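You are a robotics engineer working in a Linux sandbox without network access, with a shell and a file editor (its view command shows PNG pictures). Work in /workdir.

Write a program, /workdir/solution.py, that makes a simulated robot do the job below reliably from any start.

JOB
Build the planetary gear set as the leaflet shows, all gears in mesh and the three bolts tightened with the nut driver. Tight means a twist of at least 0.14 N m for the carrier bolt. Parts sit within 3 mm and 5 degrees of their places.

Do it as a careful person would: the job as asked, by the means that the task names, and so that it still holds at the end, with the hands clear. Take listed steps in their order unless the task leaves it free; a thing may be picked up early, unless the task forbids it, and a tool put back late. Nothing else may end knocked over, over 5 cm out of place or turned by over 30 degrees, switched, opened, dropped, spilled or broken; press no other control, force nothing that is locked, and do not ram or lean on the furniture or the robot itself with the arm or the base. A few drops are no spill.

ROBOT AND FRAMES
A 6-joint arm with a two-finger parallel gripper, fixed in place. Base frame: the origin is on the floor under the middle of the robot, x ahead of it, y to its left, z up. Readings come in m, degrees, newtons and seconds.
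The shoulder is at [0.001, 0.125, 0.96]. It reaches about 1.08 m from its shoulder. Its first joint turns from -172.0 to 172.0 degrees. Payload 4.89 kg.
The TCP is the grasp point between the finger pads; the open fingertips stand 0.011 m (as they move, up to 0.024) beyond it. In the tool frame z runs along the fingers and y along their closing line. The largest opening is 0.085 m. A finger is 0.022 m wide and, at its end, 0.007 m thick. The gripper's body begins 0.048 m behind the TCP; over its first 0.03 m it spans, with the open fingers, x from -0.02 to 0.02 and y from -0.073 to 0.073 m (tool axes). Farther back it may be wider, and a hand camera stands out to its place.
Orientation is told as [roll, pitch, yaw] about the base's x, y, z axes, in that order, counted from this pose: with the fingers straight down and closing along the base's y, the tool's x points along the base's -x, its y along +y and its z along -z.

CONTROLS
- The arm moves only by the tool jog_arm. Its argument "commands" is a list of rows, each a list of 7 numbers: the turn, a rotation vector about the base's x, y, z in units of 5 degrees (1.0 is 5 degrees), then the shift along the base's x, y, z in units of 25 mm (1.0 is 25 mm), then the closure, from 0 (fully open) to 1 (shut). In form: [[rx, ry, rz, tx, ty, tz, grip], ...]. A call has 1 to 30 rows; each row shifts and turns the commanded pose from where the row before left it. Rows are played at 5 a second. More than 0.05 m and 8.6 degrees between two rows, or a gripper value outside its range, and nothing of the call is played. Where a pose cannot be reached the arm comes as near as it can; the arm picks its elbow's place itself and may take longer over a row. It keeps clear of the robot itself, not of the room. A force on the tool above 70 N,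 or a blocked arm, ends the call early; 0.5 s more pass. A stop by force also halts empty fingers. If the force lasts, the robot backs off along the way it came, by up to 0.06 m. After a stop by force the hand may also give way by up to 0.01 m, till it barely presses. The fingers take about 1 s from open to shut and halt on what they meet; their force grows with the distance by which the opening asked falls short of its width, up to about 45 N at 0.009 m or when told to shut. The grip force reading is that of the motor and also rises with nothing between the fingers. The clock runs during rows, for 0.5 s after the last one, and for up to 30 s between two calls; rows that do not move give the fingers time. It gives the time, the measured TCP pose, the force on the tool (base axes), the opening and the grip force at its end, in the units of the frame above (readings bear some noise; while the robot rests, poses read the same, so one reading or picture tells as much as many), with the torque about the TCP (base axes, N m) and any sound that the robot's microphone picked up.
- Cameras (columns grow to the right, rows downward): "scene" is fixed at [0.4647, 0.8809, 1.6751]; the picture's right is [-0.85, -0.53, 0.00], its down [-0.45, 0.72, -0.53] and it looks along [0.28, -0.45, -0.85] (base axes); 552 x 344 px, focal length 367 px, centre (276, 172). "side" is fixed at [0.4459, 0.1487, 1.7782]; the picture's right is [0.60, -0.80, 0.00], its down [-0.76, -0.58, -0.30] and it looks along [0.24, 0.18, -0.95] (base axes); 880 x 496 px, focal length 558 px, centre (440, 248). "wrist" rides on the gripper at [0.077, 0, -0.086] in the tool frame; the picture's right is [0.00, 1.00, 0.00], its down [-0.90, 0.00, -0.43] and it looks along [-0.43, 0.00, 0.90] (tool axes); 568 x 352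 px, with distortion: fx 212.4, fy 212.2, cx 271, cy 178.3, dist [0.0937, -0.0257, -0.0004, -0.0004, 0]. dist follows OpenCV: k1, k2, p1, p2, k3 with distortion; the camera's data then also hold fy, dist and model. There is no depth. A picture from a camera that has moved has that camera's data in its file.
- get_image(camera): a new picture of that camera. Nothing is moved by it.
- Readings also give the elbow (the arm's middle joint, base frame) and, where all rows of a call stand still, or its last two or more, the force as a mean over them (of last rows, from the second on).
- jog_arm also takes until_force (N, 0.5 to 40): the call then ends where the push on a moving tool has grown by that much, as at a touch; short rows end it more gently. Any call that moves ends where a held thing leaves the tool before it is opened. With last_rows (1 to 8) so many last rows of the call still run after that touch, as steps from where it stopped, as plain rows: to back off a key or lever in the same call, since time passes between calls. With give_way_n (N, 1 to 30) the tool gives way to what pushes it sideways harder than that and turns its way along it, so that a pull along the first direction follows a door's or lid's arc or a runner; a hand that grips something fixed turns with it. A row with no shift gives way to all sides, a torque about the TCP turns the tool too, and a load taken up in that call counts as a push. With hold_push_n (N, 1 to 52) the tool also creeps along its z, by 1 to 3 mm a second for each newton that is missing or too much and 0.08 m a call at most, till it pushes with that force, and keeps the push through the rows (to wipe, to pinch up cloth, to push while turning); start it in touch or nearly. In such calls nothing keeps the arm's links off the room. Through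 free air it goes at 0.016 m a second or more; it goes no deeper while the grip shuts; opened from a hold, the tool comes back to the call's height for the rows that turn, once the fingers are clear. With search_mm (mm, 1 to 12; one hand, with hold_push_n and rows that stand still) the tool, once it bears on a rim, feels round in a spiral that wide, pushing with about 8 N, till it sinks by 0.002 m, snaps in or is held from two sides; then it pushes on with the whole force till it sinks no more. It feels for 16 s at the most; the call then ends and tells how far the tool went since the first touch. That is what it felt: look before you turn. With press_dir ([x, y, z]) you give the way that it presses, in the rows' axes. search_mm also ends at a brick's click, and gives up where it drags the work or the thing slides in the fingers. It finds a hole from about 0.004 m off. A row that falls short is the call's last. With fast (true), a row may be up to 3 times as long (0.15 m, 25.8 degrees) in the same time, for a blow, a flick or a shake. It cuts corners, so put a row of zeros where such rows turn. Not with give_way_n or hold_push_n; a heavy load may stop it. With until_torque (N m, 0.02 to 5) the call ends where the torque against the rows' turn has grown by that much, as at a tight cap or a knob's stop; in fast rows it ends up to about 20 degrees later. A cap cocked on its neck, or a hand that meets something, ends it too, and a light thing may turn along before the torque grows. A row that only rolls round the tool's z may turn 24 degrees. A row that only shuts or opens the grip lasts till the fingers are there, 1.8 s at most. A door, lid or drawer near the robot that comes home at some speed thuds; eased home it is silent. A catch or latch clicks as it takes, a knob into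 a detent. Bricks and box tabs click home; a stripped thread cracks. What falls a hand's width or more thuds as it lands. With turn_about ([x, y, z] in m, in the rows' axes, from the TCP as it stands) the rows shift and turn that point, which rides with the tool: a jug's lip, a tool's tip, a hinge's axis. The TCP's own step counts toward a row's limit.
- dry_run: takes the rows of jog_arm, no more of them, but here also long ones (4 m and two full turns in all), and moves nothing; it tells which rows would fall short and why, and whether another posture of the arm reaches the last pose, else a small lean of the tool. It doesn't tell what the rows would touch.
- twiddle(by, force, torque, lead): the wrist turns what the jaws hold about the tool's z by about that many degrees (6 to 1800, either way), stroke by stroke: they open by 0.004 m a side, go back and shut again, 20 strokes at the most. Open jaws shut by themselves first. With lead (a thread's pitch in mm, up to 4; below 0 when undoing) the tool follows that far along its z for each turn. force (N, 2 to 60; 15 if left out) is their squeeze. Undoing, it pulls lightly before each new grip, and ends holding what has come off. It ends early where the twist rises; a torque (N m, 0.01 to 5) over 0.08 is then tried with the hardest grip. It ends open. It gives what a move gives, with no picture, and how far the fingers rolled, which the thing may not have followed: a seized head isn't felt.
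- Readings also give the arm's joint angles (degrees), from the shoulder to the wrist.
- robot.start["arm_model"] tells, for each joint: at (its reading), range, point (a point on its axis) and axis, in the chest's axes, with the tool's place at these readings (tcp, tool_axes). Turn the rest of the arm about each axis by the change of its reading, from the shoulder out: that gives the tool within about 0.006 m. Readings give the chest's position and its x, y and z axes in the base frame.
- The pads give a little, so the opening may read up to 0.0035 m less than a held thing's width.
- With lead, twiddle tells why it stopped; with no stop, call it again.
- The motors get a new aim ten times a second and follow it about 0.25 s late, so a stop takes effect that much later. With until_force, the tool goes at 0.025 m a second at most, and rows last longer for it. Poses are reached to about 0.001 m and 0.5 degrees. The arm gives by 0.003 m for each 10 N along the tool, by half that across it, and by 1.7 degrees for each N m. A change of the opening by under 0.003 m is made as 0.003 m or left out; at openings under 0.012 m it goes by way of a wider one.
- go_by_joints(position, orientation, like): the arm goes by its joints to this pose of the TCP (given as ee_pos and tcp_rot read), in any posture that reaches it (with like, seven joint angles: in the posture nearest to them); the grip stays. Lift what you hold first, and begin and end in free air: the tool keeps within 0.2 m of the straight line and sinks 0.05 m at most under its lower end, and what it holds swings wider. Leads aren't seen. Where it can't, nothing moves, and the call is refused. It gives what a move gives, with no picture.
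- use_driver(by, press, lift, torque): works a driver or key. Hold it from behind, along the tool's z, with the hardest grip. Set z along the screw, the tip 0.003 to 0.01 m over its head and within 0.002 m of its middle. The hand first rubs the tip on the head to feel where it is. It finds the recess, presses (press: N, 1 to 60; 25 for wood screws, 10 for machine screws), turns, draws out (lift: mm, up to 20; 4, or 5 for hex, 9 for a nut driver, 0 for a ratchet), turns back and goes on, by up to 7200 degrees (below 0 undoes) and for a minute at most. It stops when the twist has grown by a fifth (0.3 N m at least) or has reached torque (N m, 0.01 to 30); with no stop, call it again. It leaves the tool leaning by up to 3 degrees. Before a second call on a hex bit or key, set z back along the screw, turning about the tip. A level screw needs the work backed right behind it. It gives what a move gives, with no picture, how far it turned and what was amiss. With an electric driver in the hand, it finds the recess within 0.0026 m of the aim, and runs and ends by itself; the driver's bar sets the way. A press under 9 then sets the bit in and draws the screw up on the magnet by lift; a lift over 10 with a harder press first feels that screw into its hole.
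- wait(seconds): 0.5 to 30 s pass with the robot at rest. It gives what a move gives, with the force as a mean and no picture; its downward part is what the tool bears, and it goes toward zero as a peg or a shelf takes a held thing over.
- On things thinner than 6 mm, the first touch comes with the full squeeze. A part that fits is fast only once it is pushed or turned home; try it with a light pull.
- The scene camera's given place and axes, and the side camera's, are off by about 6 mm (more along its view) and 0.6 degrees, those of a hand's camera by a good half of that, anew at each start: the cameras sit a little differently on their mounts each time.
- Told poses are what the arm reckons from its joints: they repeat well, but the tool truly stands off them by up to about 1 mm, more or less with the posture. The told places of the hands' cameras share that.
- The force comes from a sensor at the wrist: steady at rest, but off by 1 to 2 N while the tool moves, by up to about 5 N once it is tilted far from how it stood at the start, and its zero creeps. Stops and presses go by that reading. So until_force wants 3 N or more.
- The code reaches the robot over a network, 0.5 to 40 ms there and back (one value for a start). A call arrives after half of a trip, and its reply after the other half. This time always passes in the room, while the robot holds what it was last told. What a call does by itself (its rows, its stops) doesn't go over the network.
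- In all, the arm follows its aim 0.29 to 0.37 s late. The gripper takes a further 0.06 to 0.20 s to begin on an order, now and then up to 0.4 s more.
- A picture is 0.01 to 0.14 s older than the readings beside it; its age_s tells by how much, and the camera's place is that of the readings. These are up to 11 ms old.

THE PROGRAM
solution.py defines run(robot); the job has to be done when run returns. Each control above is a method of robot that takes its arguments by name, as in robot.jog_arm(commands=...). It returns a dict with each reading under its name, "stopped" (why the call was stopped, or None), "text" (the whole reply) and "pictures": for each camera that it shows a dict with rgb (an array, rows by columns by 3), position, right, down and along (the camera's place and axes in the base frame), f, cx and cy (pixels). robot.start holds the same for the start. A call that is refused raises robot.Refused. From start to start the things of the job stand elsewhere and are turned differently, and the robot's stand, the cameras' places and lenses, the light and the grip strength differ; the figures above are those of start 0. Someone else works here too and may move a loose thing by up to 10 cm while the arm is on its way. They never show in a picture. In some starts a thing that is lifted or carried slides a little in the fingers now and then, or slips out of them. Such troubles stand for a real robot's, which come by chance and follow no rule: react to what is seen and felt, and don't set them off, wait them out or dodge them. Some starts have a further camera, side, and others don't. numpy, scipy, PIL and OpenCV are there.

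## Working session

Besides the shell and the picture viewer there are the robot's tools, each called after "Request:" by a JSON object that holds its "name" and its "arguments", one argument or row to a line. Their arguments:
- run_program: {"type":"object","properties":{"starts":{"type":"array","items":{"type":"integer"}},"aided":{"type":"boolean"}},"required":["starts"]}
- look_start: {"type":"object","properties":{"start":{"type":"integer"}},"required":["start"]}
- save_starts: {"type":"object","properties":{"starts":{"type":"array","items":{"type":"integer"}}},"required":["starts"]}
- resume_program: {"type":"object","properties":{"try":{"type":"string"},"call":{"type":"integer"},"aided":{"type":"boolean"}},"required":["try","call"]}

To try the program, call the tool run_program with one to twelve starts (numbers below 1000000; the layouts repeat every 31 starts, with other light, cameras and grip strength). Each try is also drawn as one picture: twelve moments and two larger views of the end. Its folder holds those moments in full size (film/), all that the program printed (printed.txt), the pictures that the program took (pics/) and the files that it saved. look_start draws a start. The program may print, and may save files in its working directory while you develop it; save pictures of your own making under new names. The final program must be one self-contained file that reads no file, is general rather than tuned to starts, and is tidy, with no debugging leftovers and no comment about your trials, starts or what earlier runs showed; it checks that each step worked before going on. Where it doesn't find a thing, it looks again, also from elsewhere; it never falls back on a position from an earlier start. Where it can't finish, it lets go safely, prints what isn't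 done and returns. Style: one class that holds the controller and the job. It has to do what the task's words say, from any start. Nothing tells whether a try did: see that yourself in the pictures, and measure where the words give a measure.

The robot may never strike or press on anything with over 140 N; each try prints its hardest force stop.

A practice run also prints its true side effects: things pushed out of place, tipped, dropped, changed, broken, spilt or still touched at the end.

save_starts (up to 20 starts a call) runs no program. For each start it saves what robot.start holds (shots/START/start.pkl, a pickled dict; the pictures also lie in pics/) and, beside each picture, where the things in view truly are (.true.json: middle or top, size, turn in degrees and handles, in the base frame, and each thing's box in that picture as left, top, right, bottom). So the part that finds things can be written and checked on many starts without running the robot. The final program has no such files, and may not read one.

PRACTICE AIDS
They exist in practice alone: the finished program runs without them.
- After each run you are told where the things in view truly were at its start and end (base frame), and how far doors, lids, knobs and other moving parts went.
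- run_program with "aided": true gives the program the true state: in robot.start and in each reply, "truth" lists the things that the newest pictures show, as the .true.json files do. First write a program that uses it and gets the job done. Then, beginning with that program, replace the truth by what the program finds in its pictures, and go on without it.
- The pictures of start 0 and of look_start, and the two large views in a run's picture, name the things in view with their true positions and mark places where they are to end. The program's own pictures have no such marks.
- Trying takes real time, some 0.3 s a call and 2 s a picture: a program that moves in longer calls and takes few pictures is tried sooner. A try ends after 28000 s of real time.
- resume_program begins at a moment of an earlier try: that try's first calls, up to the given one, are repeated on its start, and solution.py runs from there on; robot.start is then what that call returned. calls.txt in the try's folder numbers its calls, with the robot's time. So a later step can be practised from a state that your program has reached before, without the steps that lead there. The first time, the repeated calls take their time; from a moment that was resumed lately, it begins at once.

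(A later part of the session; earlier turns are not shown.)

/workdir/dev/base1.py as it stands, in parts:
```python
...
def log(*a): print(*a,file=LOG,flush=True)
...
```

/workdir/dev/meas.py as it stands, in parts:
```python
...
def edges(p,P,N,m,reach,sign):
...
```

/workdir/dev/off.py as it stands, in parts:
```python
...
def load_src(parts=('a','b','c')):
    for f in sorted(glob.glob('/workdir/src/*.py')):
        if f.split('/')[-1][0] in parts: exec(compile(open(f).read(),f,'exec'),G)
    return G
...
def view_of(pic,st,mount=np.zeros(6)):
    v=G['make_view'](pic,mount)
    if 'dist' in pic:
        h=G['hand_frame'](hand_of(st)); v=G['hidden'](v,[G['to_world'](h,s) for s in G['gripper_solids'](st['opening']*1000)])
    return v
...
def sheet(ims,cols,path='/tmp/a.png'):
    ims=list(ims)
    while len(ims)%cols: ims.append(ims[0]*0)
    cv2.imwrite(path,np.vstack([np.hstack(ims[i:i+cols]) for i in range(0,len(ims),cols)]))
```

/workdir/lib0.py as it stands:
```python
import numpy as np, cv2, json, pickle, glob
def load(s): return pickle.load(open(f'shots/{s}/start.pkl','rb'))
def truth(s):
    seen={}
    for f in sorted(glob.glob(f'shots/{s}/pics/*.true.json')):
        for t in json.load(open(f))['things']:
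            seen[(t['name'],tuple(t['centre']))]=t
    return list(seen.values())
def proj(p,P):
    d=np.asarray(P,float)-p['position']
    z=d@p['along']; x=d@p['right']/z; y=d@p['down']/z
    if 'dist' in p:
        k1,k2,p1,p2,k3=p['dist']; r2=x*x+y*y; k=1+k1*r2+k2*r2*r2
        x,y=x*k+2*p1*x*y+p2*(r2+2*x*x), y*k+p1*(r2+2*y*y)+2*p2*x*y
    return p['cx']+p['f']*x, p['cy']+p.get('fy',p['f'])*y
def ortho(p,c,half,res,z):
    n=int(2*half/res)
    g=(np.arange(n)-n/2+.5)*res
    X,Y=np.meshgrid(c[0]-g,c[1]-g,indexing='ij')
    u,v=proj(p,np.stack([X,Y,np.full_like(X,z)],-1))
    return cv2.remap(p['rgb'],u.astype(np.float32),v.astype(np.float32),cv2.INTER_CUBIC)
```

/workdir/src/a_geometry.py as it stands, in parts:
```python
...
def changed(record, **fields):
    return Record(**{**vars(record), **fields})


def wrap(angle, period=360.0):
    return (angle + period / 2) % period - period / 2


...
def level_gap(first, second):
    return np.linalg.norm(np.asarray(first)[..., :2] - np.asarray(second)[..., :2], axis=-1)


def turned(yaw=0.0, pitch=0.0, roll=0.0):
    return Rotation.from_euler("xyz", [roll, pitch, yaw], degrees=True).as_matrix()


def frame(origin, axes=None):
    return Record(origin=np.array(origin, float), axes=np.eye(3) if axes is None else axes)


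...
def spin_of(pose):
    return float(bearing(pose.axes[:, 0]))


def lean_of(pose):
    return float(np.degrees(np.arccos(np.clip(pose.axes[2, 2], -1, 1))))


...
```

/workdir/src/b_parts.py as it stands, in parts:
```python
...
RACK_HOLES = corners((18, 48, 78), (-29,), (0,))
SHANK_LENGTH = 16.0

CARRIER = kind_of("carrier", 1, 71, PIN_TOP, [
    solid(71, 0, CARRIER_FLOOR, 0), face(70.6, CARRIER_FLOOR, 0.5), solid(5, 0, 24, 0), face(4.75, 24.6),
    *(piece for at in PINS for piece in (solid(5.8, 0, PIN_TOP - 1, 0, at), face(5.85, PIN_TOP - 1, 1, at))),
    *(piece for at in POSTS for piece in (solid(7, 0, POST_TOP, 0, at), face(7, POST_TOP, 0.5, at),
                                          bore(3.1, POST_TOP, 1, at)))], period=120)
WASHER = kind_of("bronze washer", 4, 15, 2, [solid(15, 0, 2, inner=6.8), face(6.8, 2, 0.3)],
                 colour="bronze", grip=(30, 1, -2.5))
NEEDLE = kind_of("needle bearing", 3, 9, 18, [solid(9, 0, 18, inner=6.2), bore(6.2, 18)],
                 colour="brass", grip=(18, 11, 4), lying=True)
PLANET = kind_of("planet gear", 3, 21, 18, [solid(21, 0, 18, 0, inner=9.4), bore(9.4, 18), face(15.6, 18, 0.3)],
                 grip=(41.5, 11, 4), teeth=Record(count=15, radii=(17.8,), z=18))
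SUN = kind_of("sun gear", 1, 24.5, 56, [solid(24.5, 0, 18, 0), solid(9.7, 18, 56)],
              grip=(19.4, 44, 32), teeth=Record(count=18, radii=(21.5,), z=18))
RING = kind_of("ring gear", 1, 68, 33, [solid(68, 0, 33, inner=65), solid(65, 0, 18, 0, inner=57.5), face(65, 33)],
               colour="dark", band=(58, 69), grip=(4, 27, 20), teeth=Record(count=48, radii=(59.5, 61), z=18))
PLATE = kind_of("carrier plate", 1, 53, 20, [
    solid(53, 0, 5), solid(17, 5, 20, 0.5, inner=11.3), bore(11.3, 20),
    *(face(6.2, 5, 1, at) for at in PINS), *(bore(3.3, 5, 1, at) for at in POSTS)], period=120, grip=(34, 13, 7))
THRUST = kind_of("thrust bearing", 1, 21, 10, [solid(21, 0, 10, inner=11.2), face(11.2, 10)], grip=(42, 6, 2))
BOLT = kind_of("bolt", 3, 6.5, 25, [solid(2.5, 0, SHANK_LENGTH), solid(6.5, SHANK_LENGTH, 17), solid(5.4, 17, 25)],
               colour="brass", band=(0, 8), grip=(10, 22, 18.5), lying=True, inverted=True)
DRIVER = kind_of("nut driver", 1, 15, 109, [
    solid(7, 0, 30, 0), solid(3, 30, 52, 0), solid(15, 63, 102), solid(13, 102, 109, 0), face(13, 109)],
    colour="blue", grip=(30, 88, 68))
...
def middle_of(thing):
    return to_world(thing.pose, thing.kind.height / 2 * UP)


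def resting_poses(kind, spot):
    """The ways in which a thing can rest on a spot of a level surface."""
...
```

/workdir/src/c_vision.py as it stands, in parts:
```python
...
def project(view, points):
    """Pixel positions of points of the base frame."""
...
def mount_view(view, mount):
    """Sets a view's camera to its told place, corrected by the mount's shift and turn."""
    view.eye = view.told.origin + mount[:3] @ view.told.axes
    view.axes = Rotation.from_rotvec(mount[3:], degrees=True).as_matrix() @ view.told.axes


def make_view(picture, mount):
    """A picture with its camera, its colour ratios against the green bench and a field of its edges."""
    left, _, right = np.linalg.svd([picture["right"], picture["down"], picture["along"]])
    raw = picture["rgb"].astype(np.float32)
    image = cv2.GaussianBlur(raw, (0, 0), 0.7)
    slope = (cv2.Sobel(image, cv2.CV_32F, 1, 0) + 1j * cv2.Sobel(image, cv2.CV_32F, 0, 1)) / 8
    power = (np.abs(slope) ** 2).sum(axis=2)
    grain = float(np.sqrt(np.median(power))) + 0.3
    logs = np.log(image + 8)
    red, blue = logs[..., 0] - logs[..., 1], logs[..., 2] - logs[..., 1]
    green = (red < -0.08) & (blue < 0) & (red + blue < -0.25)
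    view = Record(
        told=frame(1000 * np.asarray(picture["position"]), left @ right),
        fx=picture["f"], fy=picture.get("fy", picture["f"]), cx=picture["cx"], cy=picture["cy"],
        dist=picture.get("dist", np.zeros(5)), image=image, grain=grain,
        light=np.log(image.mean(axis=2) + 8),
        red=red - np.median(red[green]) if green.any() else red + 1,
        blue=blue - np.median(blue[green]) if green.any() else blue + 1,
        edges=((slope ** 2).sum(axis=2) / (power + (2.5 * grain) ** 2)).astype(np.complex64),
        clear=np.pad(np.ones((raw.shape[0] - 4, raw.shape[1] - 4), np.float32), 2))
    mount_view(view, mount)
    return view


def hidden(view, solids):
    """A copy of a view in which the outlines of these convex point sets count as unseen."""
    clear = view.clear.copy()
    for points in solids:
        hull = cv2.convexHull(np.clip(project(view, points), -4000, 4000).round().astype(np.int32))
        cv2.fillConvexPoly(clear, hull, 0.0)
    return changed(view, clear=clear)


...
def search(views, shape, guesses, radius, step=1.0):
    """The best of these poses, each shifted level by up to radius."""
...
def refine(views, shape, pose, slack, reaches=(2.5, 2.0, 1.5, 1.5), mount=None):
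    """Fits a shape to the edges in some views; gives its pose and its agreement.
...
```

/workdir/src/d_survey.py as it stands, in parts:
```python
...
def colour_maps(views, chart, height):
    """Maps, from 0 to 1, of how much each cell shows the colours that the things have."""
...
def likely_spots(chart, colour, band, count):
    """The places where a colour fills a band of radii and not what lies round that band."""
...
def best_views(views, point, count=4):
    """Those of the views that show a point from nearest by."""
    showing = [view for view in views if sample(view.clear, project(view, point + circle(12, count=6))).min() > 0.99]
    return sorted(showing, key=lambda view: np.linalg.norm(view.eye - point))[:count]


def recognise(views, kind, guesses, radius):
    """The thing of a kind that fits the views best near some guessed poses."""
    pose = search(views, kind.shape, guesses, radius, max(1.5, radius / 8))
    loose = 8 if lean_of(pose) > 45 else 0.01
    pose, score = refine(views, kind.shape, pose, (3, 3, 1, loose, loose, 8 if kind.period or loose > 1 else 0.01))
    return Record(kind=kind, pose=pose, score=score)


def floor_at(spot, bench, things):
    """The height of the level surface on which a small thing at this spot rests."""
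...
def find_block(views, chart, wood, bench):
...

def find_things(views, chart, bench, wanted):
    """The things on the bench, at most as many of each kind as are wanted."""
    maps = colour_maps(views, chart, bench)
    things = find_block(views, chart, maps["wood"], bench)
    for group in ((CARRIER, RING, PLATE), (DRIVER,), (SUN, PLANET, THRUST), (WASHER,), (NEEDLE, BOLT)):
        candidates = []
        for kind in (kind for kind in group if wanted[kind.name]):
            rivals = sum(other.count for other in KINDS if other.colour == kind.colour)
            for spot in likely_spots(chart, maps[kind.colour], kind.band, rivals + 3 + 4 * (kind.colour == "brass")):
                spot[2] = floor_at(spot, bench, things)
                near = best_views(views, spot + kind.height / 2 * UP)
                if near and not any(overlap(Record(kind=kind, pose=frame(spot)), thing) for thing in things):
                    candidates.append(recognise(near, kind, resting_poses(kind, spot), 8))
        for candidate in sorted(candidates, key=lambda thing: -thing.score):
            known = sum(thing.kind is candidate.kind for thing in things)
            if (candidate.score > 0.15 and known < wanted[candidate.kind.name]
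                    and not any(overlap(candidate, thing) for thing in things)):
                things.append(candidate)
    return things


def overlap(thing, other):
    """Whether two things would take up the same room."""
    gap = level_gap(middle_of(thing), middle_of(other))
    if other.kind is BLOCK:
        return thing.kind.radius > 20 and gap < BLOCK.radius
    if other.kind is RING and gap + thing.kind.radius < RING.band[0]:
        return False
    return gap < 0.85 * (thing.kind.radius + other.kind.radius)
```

View /tmp/a.png

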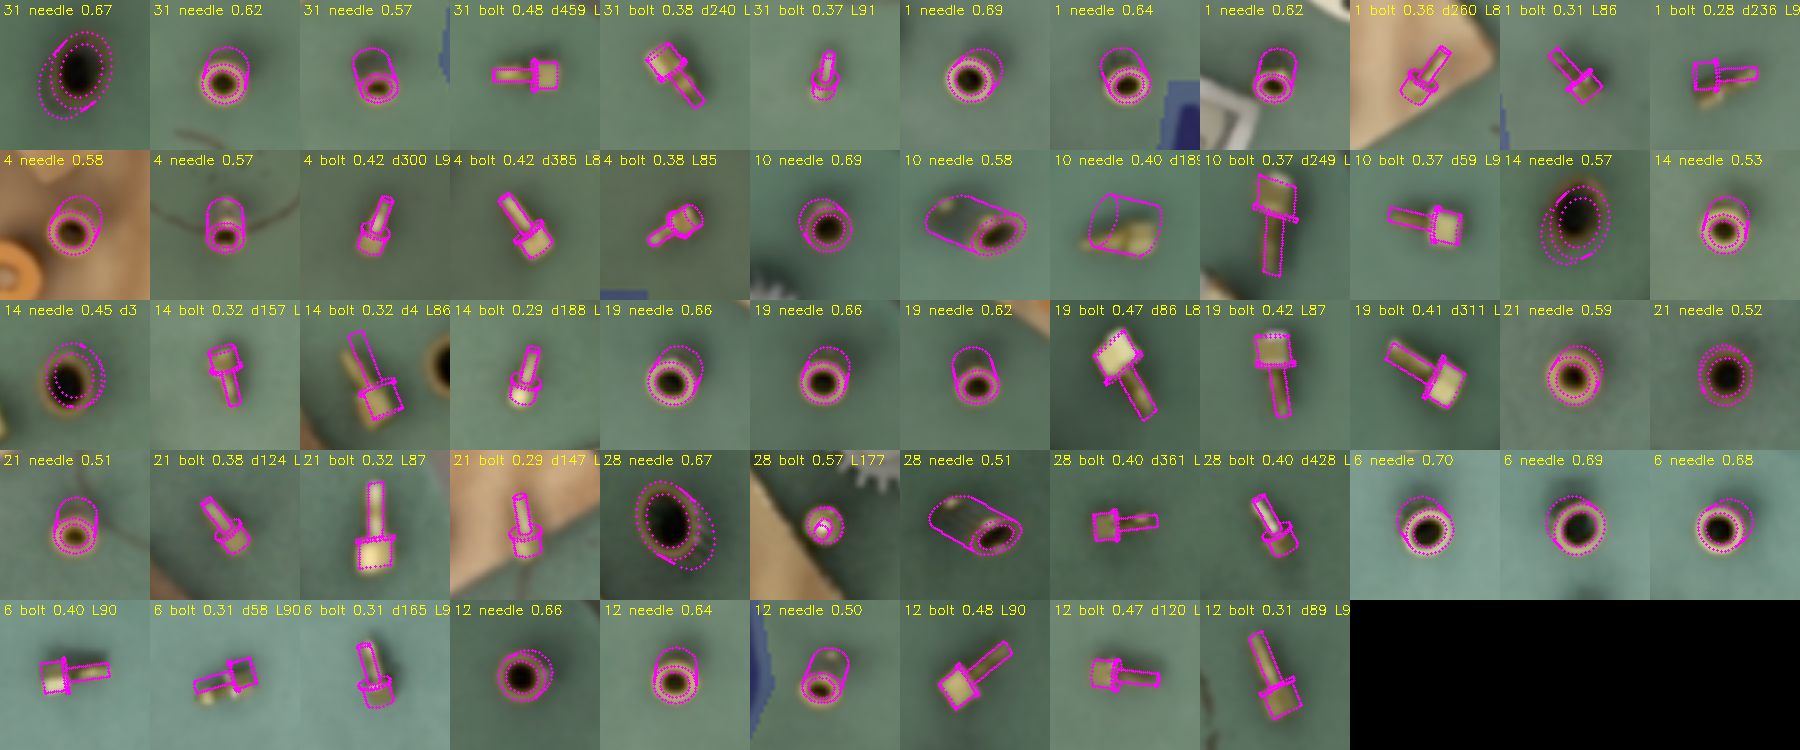

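```bash
cd /workdir && cat > /tmp/t11.py <<'EOF'
import sys; sys.path[:0]=['/workdir/dev','/workdir']
from geofit import *
for s in (14,10,28):
    L=pickle.load(open(f'/workdir/runs/008_start{s}/log.pkl','rb'))
    seen={}
    for i,x in enumerate(L):
        for t in x[3]:
            if s==14 or t['name'] in('needle bearing','carrier bolt'): seen.setdefault((t['name'],tuple(t['centre']),t['tilt']),[]).append(i)
    for k in sorted(seen): print(s,k,seen[k][0],seen[k][-1])
EOF
python3 /tmp/t11.py; tail -3 runs/008_start14/log.txt | cut -c1-200
```

```text
14 ('bronze thrust washer', (0.618, 0.558, 0.759), 0) 0 20
14 ('bronze thrust washer', (0.618, 0.606, 0.759), 0) 0 20
14 ('bronze thrust washer', (0.618, 0.654, 0.759), 0) 0 20
14 ('bronze thrust washer', (0.618, 0.702, 0.759), 0) 0 20
14 ('carrier bolt', (0.51, 0.573, 0.746), 76) 0 20
14 ('carrier plate', (0.729, 0.725, 0.75), 0) 0 20
14 ('needle bearing', (0.48, 0.585, 0.749), 0) 0 20
14 ('needle bearing', (0.551, 0.485, 0.749), 0) 0 20
14 ('needle bearing', (0.746, 0.535, 0.749), 0) 0 20
14 ('planet carrier', (0.674, 0.384, 0.757), 0) 0 20
14 ('planet gear', (0.517, 0.312, 0.749), 0) 0 20
14 ('planet gear', (0.549, -0.013, 0.749), 0) 0 20
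14 ('planet gear', (0.558, 0.1, 0.749), 0) 0 20
14 ('ring gear', (0.699, 0.175, 0.756), 0) 0 20
14 ('sun gear', (0.525, 0.8, 0.768), 0) 0 20
14 ('thrust bearing', (0.55, 0.232, 0.745), 0) 0 20
10 ('carrier bolt', (0.726, 0.387, 0.747), 90) 0 20
10 ('needle bearing', (0.532, 0.367, 0.749), 0) 0 20
10 ('needle bearing', (0.551, 0.53, 0.749), 90) 0 20
10 ('needle bearing', (0.875, 0.503, 0.749), 0) 0 20
28 ('carrier bolt', (0.523, 0.623, 0.753), 180) 0 20
28 ('needle bearing', (0.5, 0.512, 0.749), 0) 0 20
28 ('needle bearing', (0.562, 0.764, 0.749), 0) 0 20
28 ('needle bearing', (0.752, 0.73, 0.749), 0) 0 20
jog 10  t 44.8 [0.6551, 0.3941, 0.8299] [0.0, 20.1, 152.1] F [0.5, 0.3, 0.0] [-0.05, 0.07, -0.05] op 0.0853 0.1  
jog 7  t 46.9 [0.6415, 0.4356, 0.8297] [-0.1, -0.2, 122.0] F [0.7, 0.0, 0.2] [0.02, 0.07, -0.01] op 0.0853 0.0  
jog 14  t 50.4 [0.6556, 0.3742, 0.8299] [0.1, -12.1, 32.2] F [0.4, 0.4, 0.1] [-0.04, 0.07, -0.04] op 0.0853 0.0  
```

```bash
cd /workdir && cat > /tmp/t12.py <<'EOF'
import sys; sys.path[:0]=['/workdir/dev','/workdir']
from off import *
load_src('abcd'); globals().update(G)
import lib0
np.set_printoptions(precision=3,suppress=True,linewidth=170)
for s in list(range(0,31,2))+[31,35]:
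    p=lib0.load(s)['pictures']['wrist']; print(s,p['rgb'].shape,{k:p[k] for k in p if k in('f','fy','cx','cy','dist','model')})
ims=[]
for s,c in ((10,(726,387,747)),(10,(551,530,749)),(14,(510,573,746)),(28,(523,623,753)),(28,(562,764,749)),(4,(580,657,758)),(4,(510,630,749))):
    L=pickle.load(open(f'/workdir/runs/008_start{s}/log.pkl','rb')); mount=pickle.load(open(f'/workdir/runs/008_start{s}/mount.pkl','rb'))
    vs=best_views([view_of(p,st,mount) for n,p,st,_ in L if n=='survey'],np.array(c,float),3)
    for v in vs:
        uv=project(v,np.array(c,float)); n=130; half=22; k=n/2/half; M=np.array([[1/k,0,uv[0]-half],[0,1/k,uv[1]-half]])
        W=lambda im:cv2.warpAffine(im,M,(n,n),flags=cv2.INTER_CUBIC|cv2.WARP_INVERSE_MAP)
        ims.append(np.clip(255*(W(v.image[:,:,::-1].copy()).clip(0)/255)**.7,0,255).astype(np.uint8))
        ims.append(cv2.applyColorMap(np.clip(W(-v.blue-.355*v.red)/.5*200+55,0,255).astype(np.uint8),cv2.COLORMAP_INFERNO))
sheet(ims,12)
EOF
python3 /tmp/t12.py
```

```text
0 (352, 568, 3) {'f': 212.4, 'cx': 271.0, 'cy': 178.3, 'fy': 212.2, 'dist': array([ 0.094, -0.026, -0.   , -0.   ,  0.   ]), 'model': 'radial'}
2 (352, 568, 3) {'f': 212.4, 'cx': 271.0, 'cy': 178.3, 'fy': 212.2, 'dist': array([ 0.094, -0.026, -0.   , -0.   ,  0.   ]), 'model': 'radial'}
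4 (352, 568, 3) {'f': 212.4, 'cx': 271.0, 'cy': 178.3, 'fy': 212.2, 'dist': array([ 0.094, -0.026, -0.   , -0.   ,  0.   ]), 'model': 'radial'}
6 (352, 568, 3) {'f': 212.4, 'cx': 271.0, 'cy': 178.3, 'fy': 212.2, 'dist': array([ 0.094, -0.026, -0.   , -0.   ,  0.   ]), 'model': 'radial'}
8 (352, 568, 3) {'f': 212.4, 'cx': 271.0, 'cy': 178.3, 'fy': 212.2, 'dist': array([ 0.094, -0.026, -0.   , -0.   ,  0.   ]), 'model': 'radial'}
10 (352, 568, 3) {'f': 212.4, 'cx': 271.0, 'cy': 178.3, 'fy': 212.2, 'dist': array([ 0.094, -0.026, -0.   , -0.   ,  0.   ]), 'model': 'radial'}
12 (352, 568, 3) {'f': 212.4, 'cx': 271.0, 'cy': 178.3, 'fy': 212.2, 'dist': array([ 0.094, -0.026, -0.   , -0.   ,  0.   ]), 'model': 'radial'}
14 (352, 568, 3) {'f': 212.4, 'cx': 271.0, 'cy': 178.3, 'fy': 212.2, 'dist': array([ 0.094, -0.026, -0.   , -0.   ,  0.   ]), 'model': 'radial'}
16 (352, 568, 3) {'f': 212.4, 'cx': 271.0, 'cy': 178.3, 'fy': 212.2, 'dist': array([ 0.094, -0.026, -0.   , -0.   ,  0.   ]), 'model': 'radial'}
18 (352, 568, 3) {'f': 212.4, 'cx': 271.0, 'cy': 178.3, 'fy': 212.2, 'dist': array([ 0.094, -0.026, -0.   , -0.   ,  0.   ]), 'model': 'radial'}
20 (352, 568, 3) {'f': 212.4, 'cx': 271.0, 'cy': 178.3, 'fy': 212.2, 'dist': array([ 0.094, -0.026, -0.   , -0.   ,  0.   ]), 'model': 'radial'}
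22 (352, 568, 3) {'f': 212.4, 'cx': 271.0, 'cy': 178.3, 'fy': 212.2, 'dist': array([ 0.094, -0.026, -0.   , -0.   ,  0.   ]), 'model': 'radial'}
24 (352, 568, 3) {'f': 212.4, 'cx': 271.0, 'cy': 178.3, 'fy': 212.2, 'dist': array([ 0.094, -0.026, -0.   , -0.   ,  0.   ]), 'model': 'radial'}
26 (352, 568, 3) {'f': 212.4, 'cx': 271.0, 'cy': 178.3, 'fy': 212.2, 'dist': array([ 0.094, -0.026, -0.   , -0.   ,  0.   ]), 'model': 'radial'}
28 (352, 568, 3) {'f': 212.4, 'cx': 271.0, 'cy': 178.3, 'fy': 212.2, 'dist': array([ 0.094, -0.026, -0.   , -0.   ,  0.   ]), 'model': 'radial'}
30 (352, 568, 3) {'f': 212.4, 'cx': 271.0, 'cy': 178.3, 'fy': 212.2, 'dist': array([ 0.094, -0.026, -0.   , -0.   ,  0.   ]), 'model': 'radial'}
31 (352, 568, 3) {'f': 212.4, 'cx': 271.0, 'cy': 178.3, 'fy': 212.2, 'dist': array([ 0.094, -0.026, -0.   , -0.   ,  0.   ]), 'model': 'radial'}
35 (352, 568, 3) {'f': 212.4, 'cx': 271.0, 'cy': 178.3, 'fy': 212.2, 'dist': array([ 0.094, -0.026, -0.   , -0.   ,  0.   ]), 'model': 'radial'}
```

View /tmp/a.png

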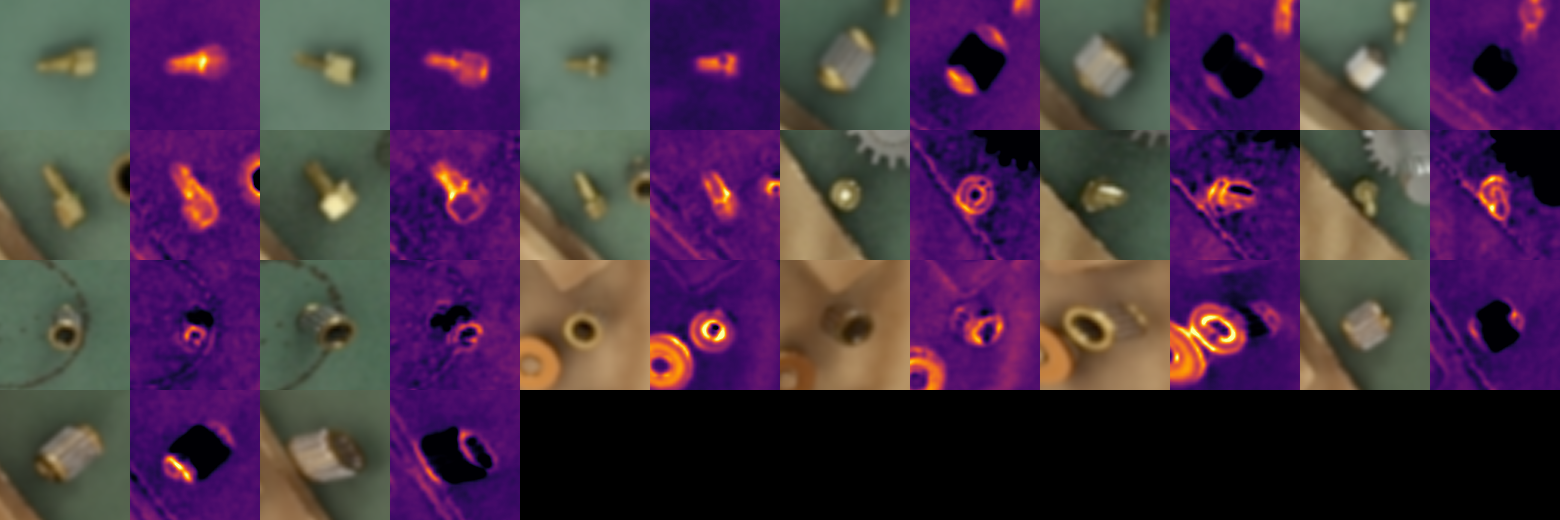

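```bash
cd /workdir && python3 - <<'EOF'
s=open('/workdir/src/c_vision.py').read()
a=s.index('def make_view('); b=s.index('def hidden(')
s=s[:a]+'''def edges_of(image):
    """An image with its grain and a field whose complex values hold twice the angle of its edges."""
    slope = (cv2.Sobel(image, cv2.CV_32F, 1, 0) + 1j * cv2.Sobel(image, cv2.CV_32F, 0, 1)) / 8
    power = (np.abs(slope) ** 2).sum(axis=2)
    grain = float(np.sqrt(np.median(power))) + 0.3
    field = (slope ** 2).sum(axis=2) / (power + (2.5 * grain) ** 2)
    return dict(image=image, grain=grain, edges=field.astype(np.complex64))


def make_view(picture, mount):
    """A picture with its camera, its colour ratios against the green bench and its edges."""
    left, _, right = np.linalg.svd([picture["right"], picture["down"], picture["along"]])
    image = cv2.GaussianBlur(picture["rgb"].astype(np.float32), (0, 0), 0.7)
    logs = np.log(image + 8)
    red, blue, light = logs[..., 0] - logs[..., 1], logs[..., 2] - logs[..., 1], logs.mean(axis=2)
    green = (red < -0.08) & (blue < 0) & (red + blue < -0.25)
    red, blue = (ratio - (np.median(ratio[green]) if green.any() else -0.25) for ratio in (red, blue))
    view = Record(
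        told=frame(1000 * np.asarray(picture["position"]), left @ right),
        fx=picture["f"], fy=picture.get("fy", picture["f"]), cx=picture["cx"], cy=picture["cy"],
        dist=picture.get("dist", np.zeros(5)), red=red, blue=blue, light=light,
        clear=np.pad(np.ones((len(red) - 4, len(red[0]) - 4), np.float32), 2),
        hues=edges_of(np.dstack([HL * light, HR * red, HB * blue])), **edges_of(image))
    mount_view(view, mount)
    return view


def suited(views, kind):
    """The views with the edges that show a kind best: brass shows by its hue, and shadows have none."""
    return [changed(view, **view.hues) for view in views] if kind.colour == "brass" else views


'''+s[b:]
open('/workdir/src/c_vision.py','w').write('import os\nHL,HR,HB=eval(os.environ.get("HUE","25,100,60"))\n'+s)
s=open('/workdir/src/d_survey.py').read()
s=s.replace('''    pose = search(views, kind.shape, guesses, radius, max(1.5, radius / 8))''','''    views = suited(views, kind)
    pose = search(views, kind.shape, guesses, radius, max(1.5, radius / 8))''')
a=s.index('def find_things('); b=s.index('def overlap(')
s=s[:a]+'''def find_things(views, chart, bench, wanted):
    """The things on the bench; wanted tells how many of each kind there are to be found."""
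    maps = colour_maps(views, chart, bench)
    maps["brass"] = np.maximum(maps["brass"], 0.6 * maps["steel"])
    things = find_block(views, chart, maps["wood"], bench)
    for group in ((CARRIER, RING, PLATE), (DRIVER,), (SUN, PLANET, THRUST), (WASHER,), (NEEDLE, BOLT)):
        count, candidates = sum(wanted[kind.name] for kind in group), []
        for kind in (kind for kind in group if wanted[kind.name]):
            for spot in likely_spots(chart, maps[kind.colour], kind.band, count + 4):
                spot[2] = floor_at(spot, bench, things)
                near = best_views(views, spot + kind.height / 2 * UP)
                if near:
                    candidates.append(recognise(near, kind, resting_poses(kind, spot), 8))
        DEBUG.append(candidates)
        for thing in sorted(candidates, key=lambda thing: -thing.score):
            known = sum(other.kind is thing.kind for other in things)
            spare = thing.kind.colour == "brass"
            if thing.score > 0.2 and known < wanted[thing.kind.name] + spare and not any(overlap(thing, other) for other in things):
                things.append(thing)
                gaps = level_gap(chart.points, middle_of(thing))
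                reach = STAND_RADIUS if thing.kind is DRIVER else thing.kind.radius + 5
                for colour in maps.values():
                    colour[(gaps < reach) & (gaps > thing.kind.band[0] - 8)] = 0
    return things


'''+s[b:]
open('/workdir/src/d_survey.py','w').write('DEBUG=[]\n'+s)
s=open('/workdir/src/b_parts.py').read()
s=s.replace("SHANK_LENGTH = 16.0\n","SHANK_LENGTH = 16.0\nSTAND_RADIUS, STAND_TOP = 40.0, 27.0\n")
s=s.replace('''colour="brass", band=(0, 8), grip''','''colour="brass", band=(0, 9), grip''')
open('/workdir/src/b_parts.py','w').write(s)
EOF
cat > /tmp/t2.py <<'EOF'
import sys,time; sys.path.insert(0,'/workdir/dev')
from off import *
load_src('abcd'); globals().update(G)
np.set_printoptions(precision=2,suppress=True,linewidth=150)
for s in (31,1,4,10,14,19,21,28,6,12):
    L=pickle.load(open(f'/workdir/runs/008_start{s}/log.pkl','rb'))
    C=[x for x in L if x[0]=='carrier']
    t=[t for t in C[0][3] if t['name']=='planet carrier'][0]
    true=frame([t['centre'][0]*1000,t['centre'][1]*1000,740],turned(t['yaw']))
    for far in (0,3):
        mount=np.zeros(6); vs=[view_of(p,st,mount) for _,p,st,_ in C]+best_views([view_of(p,st,mount) for n,p,st,_ in L if n=='survey'],true.origin,far)
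        pose=search(vs[:1],CARRIER.shape,resting_poses(CARRIER,true.origin+[5,-4,0]),14,1.5)
        pose,sc=refine(vs[:1],CARRIER.shape,pose,(5,5,.1,.01,.01,5))
        pose,sc2=refine(vs,CARRIER.shape,pose,(5,5,5,.05,.05,5),(9,7,5,4,3,2.5,2,1.5,1.5),mount)
        pose,sc2=refine(vs,CARRIER.shape,pose,(5,5,5,.05,.05,5),(2,1.5,1.5),mount)
        print(s,round(sc,2),round(sc2,2),pose.origin-true.origin,round(wrap(spin_of(pose)-t['yaw'],120),2),round(lean_of(pose),2),mount)
    pickle.dump(mount,open(f'/workdir/runs/008_start{s}/mount.pkl','wb'))
EOF
python3 /tmp/t2.py; python3 dev/tsurvey.py 31 1 4 10 14 19 21 28 6 12
```

```text
31 0.78 0.75 [-0.02 -0.21 -0.1 ] 0.17 0.03 [ 0.28  0.14 -2.84 -0.15 -0.01  0.09]
31 0.78 0.76 [-0.09 -0.24  0.08] -0.0 0.04 [ 0.58  0.01 -2.78 -0.1   0.1  -0.08]
1 0.59 0.73 [-0.61  0.31  0.08] 0.5 0.02 [ 2.43  2.04 -7.65  0.03 -0.15  0.38]
1 0.59 0.73 [-0.65  0.26  0.21] 0.25 0.02 [ 2.96  2.02 -7.75  0.05  0.03  0.18]
4 0.64 0.72 [-1.41  0.1  -0.67] -0.43 0.02 [ 2.03 -0.61 -6.95 -0.19  0.01  0.26]
4 0.64 0.72 [-1.44  0.09 -0.73] -0.46 0.03 [ 1.94 -0.93 -6.79 -0.09 -0.02  0.23]
10 0.79 0.76 [ 0.13  0.01 -0.24] 0.13 0.03 [-1.6   0.92 -2.22  0.   -0.43  0.38]
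10 0.79 0.77 [ 0.03 -0.05 -0.1 ] -0.23 0.06 [-0.95  0.4  -2.34  0.18 -0.21  0.07]
14 0.77 0.29 [ 2.42 -5.44  0.57] 1.49 0.01 [-2.89  0.16 -1.11  0.15 -0.71  0.89]
14 0.77 0.72 [ 0.24 -0.03  0.26] 0.41 0.03 [ 3.98  1.25 -0.96  0.09 -0.33 -0.04]
19 0.6 0.74 [-0.21 -0.54 -0.18] 0.34 0.03 [-1.32 -2.72  5.42 -0.3  -0.11 -0.17]
19 0.6 0.74 [-0.22 -0.55 -0.12] 0.32 0.06 [-1.32 -2.98  5.26 -0.2  -0.12 -0.18]
21 0.71 0.67 [-0.76 -0.16 -0.23] 0.23 0.04 [-0.11 -1.79 -1.92  0.19 -0.11 -0.12]
21 0.71 0.68 [-0.76 -0.17 -0.18] 0.21 0.05 [-0.08 -1.98 -2.02  0.27 -0.1  -0.13]
28 0.67 0.66 [-0.01  0.1  -0.53] -0.44 0.04 [ 3.47 -1.51 -1.59  0.02  0.14  0.05]
28 0.67 0.65 [-0.04  0.08 -0.39] -0.55 0.04 [ 3.19 -1.55 -1.73  0.05  0.04 -0.08]
6 0.7 0.78 [-0.43 -1.39  0.26] -0.04 0.01 [ 1.56  1.   -4.16 -0.49 -0.19  0.23]
6 0.7 0.77 [-0.46 -1.36  0.3 ] -0.17 0.02 [ 1.74  0.58 -4.2  -0.34 -0.13  0.1 ]
12 0.73 0.72 [-0.05 -0.91 -0.26] -0.18 0.03 [ 0.7   1.23 -2.03 -0.04 -0.02  0.07]
12 0.73 0.73 [-0.07 -0.93 -0.15] -0.28 0.05 [ 0.58  1.01 -2.14  0.05 -0.06 -0.04]
31 4.2s 21 wooden 0.81; carrie 0.84; carrie 0.79; ring g 0.72; nut dr 0.76; thrust 0.96; planet 0.90; planet 0.78; planet 0.74; sun ge 0.65; bronze 0.86; bronze 0.86; bronze 0.84; bronze 0.83; needle 0.81; needle 0.76; needle 0.73; bolt 0.49 d459 L83; bolt 0.46 d239 L84; needle 0.46 d106 L104; bolt 0.22 d228 L86
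1 4.7s 22 wooden 0.83; carrie 0.85; carrie 0.75; ring g 0.74; nut dr 0.78; thrust 0.90; planet 0.87; planet 0.77; planet 0.77; sun ge 0.66; bronze 0.82; bronze 0.80; bronze 0.80; bronze 0.77; needle 0.82; needle 0.72; needle 0.70; bolt 0.43 d241 L92; bolt 0.42 L89; bolt 0.38 d260 L85; bolt 0.30 d385 L92; needle 0.27 d482 L89
4 4.0s 20 wooden 0.83; carrie 0.81; carrie 0.75; ring g 0.64 d5; nut dr 0.77; thrust 0.89; planet 0.84; planet 0.80; planet 0.67; sun ge 0.58; bronze 0.85; bronze 0.81; bronze 0.74; bronze 0.69; needle 0.72; needle 0.64 L91; needle 0.55; bolt 0.45 d386 L86; bolt 0.43 d300 L87; bolt 0.43 L89
10 5.2s 22 wooden 0.81; carrie 0.83; ring g 0.79; carrie 0.79; nut dr 0.74; thrust 0.88; planet 0.87; planet 0.81; planet 0.73; sun ge 0.68; bronze 0.84; bronze 0.81; bronze 0.78; bronze 0.77; needle 0.81; needle 0.73; needle 0.63 L85; bolt 0.52 d249 L85; bolt 0.46 d59 L80; bolt 0.46 L91; needle 0.33 d330 L89; bolt 0.29 d438 L89
14 4.2s 21 wooden 0.85; carrie 0.75; carrie 0.69; ring g 0.67; nut dr 0.66; thrust 0.89; planet 0.82; planet 0.76; planet 0.73; sun ge 0.44; bronze 0.83; bronze 0.81; bronze 0.77; bronze 0.74; needle 0.80; needle 0.76; needle 0.74; bolt 0.50 d158 L86; bolt 0.44 d189 L87; bolt 0.41 L82; needle 0.26 d449 L92
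19 4.5s 21 wooden 0.80; carrie 0.85; ring g 0.79; carrie 0.75; nut dr 0.80; thrust 0.91; planet 0.83; planet 0.81; planet 0.79; sun ge 0.71; bronze 0.86; bronze 0.83; bronze 0.79; bronze 0.77; needle 0.80; needle 0.80; needle 0.76; bolt 0.56 L85; bolt 0.52 d86 L86; bolt 0.48 d311 L86; needle 0.22 d659 L95
21 3.8s 19 wooden 0.74; carrie 0.75; carrie 0.71; ring g 0.58; nut dr 0.65; thrust 0.84; planet 0.76; planet 0.69; sun ge 0.47; bronze 0.80; bronze 0.74; bronze 0.74; bronze 0.74; needle 0.72; needle 0.67; needle 0.62; bolt 0.38 d124 L85; bolt 0.34 L91; needle 0.23 d302 L98
28 3.8s 19 wooden 0.78; carrie 0.83; carrie 0.69; ring g 0.67; nut dr 0.76; thrust 0.84; planet 0.77; planet 0.72; planet 0.68; sun ge 0.61; bronze 0.79; bronze 0.74; bronze 0.72; bronze 0.70; needle 0.66; needle 0.66; bolt 0.56 L178; bolt 0.51 d361 L85; bolt 0.44 d429 L89
6 4.3s 20 wooden 0.63; carrie 0.84; carrie 0.79; ring g 0.70 d3; nut dr 0.81; thrust 0.90; planet 0.84; planet 0.84; planet 0.79; sun ge 0.71; bronze 0.88; bronze 0.85; bronze 0.83; bronze 0.80; needle 0.84; needle 0.78; needle 0.77; bolt 0.45 d63 L92; bolt 0.45 L89; bolt 0.42 d166 L90
12 3.5s 20 wooden 0.72; carrie 0.83; carrie 0.75; ring g 0.74; nut dr 0.75; thrust 0.90; planet 0.75; planet 0.72; planet 0.70; sun ge 0.56; bronze 0.90; bronze 0.80; bronze 0.76; bronze 0.72; needle 0.81; needle 0.76; needle 0.68; bolt 0.51 L84; bolt 0.50 d120 L86; bolt 0.46 d89 L89
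```

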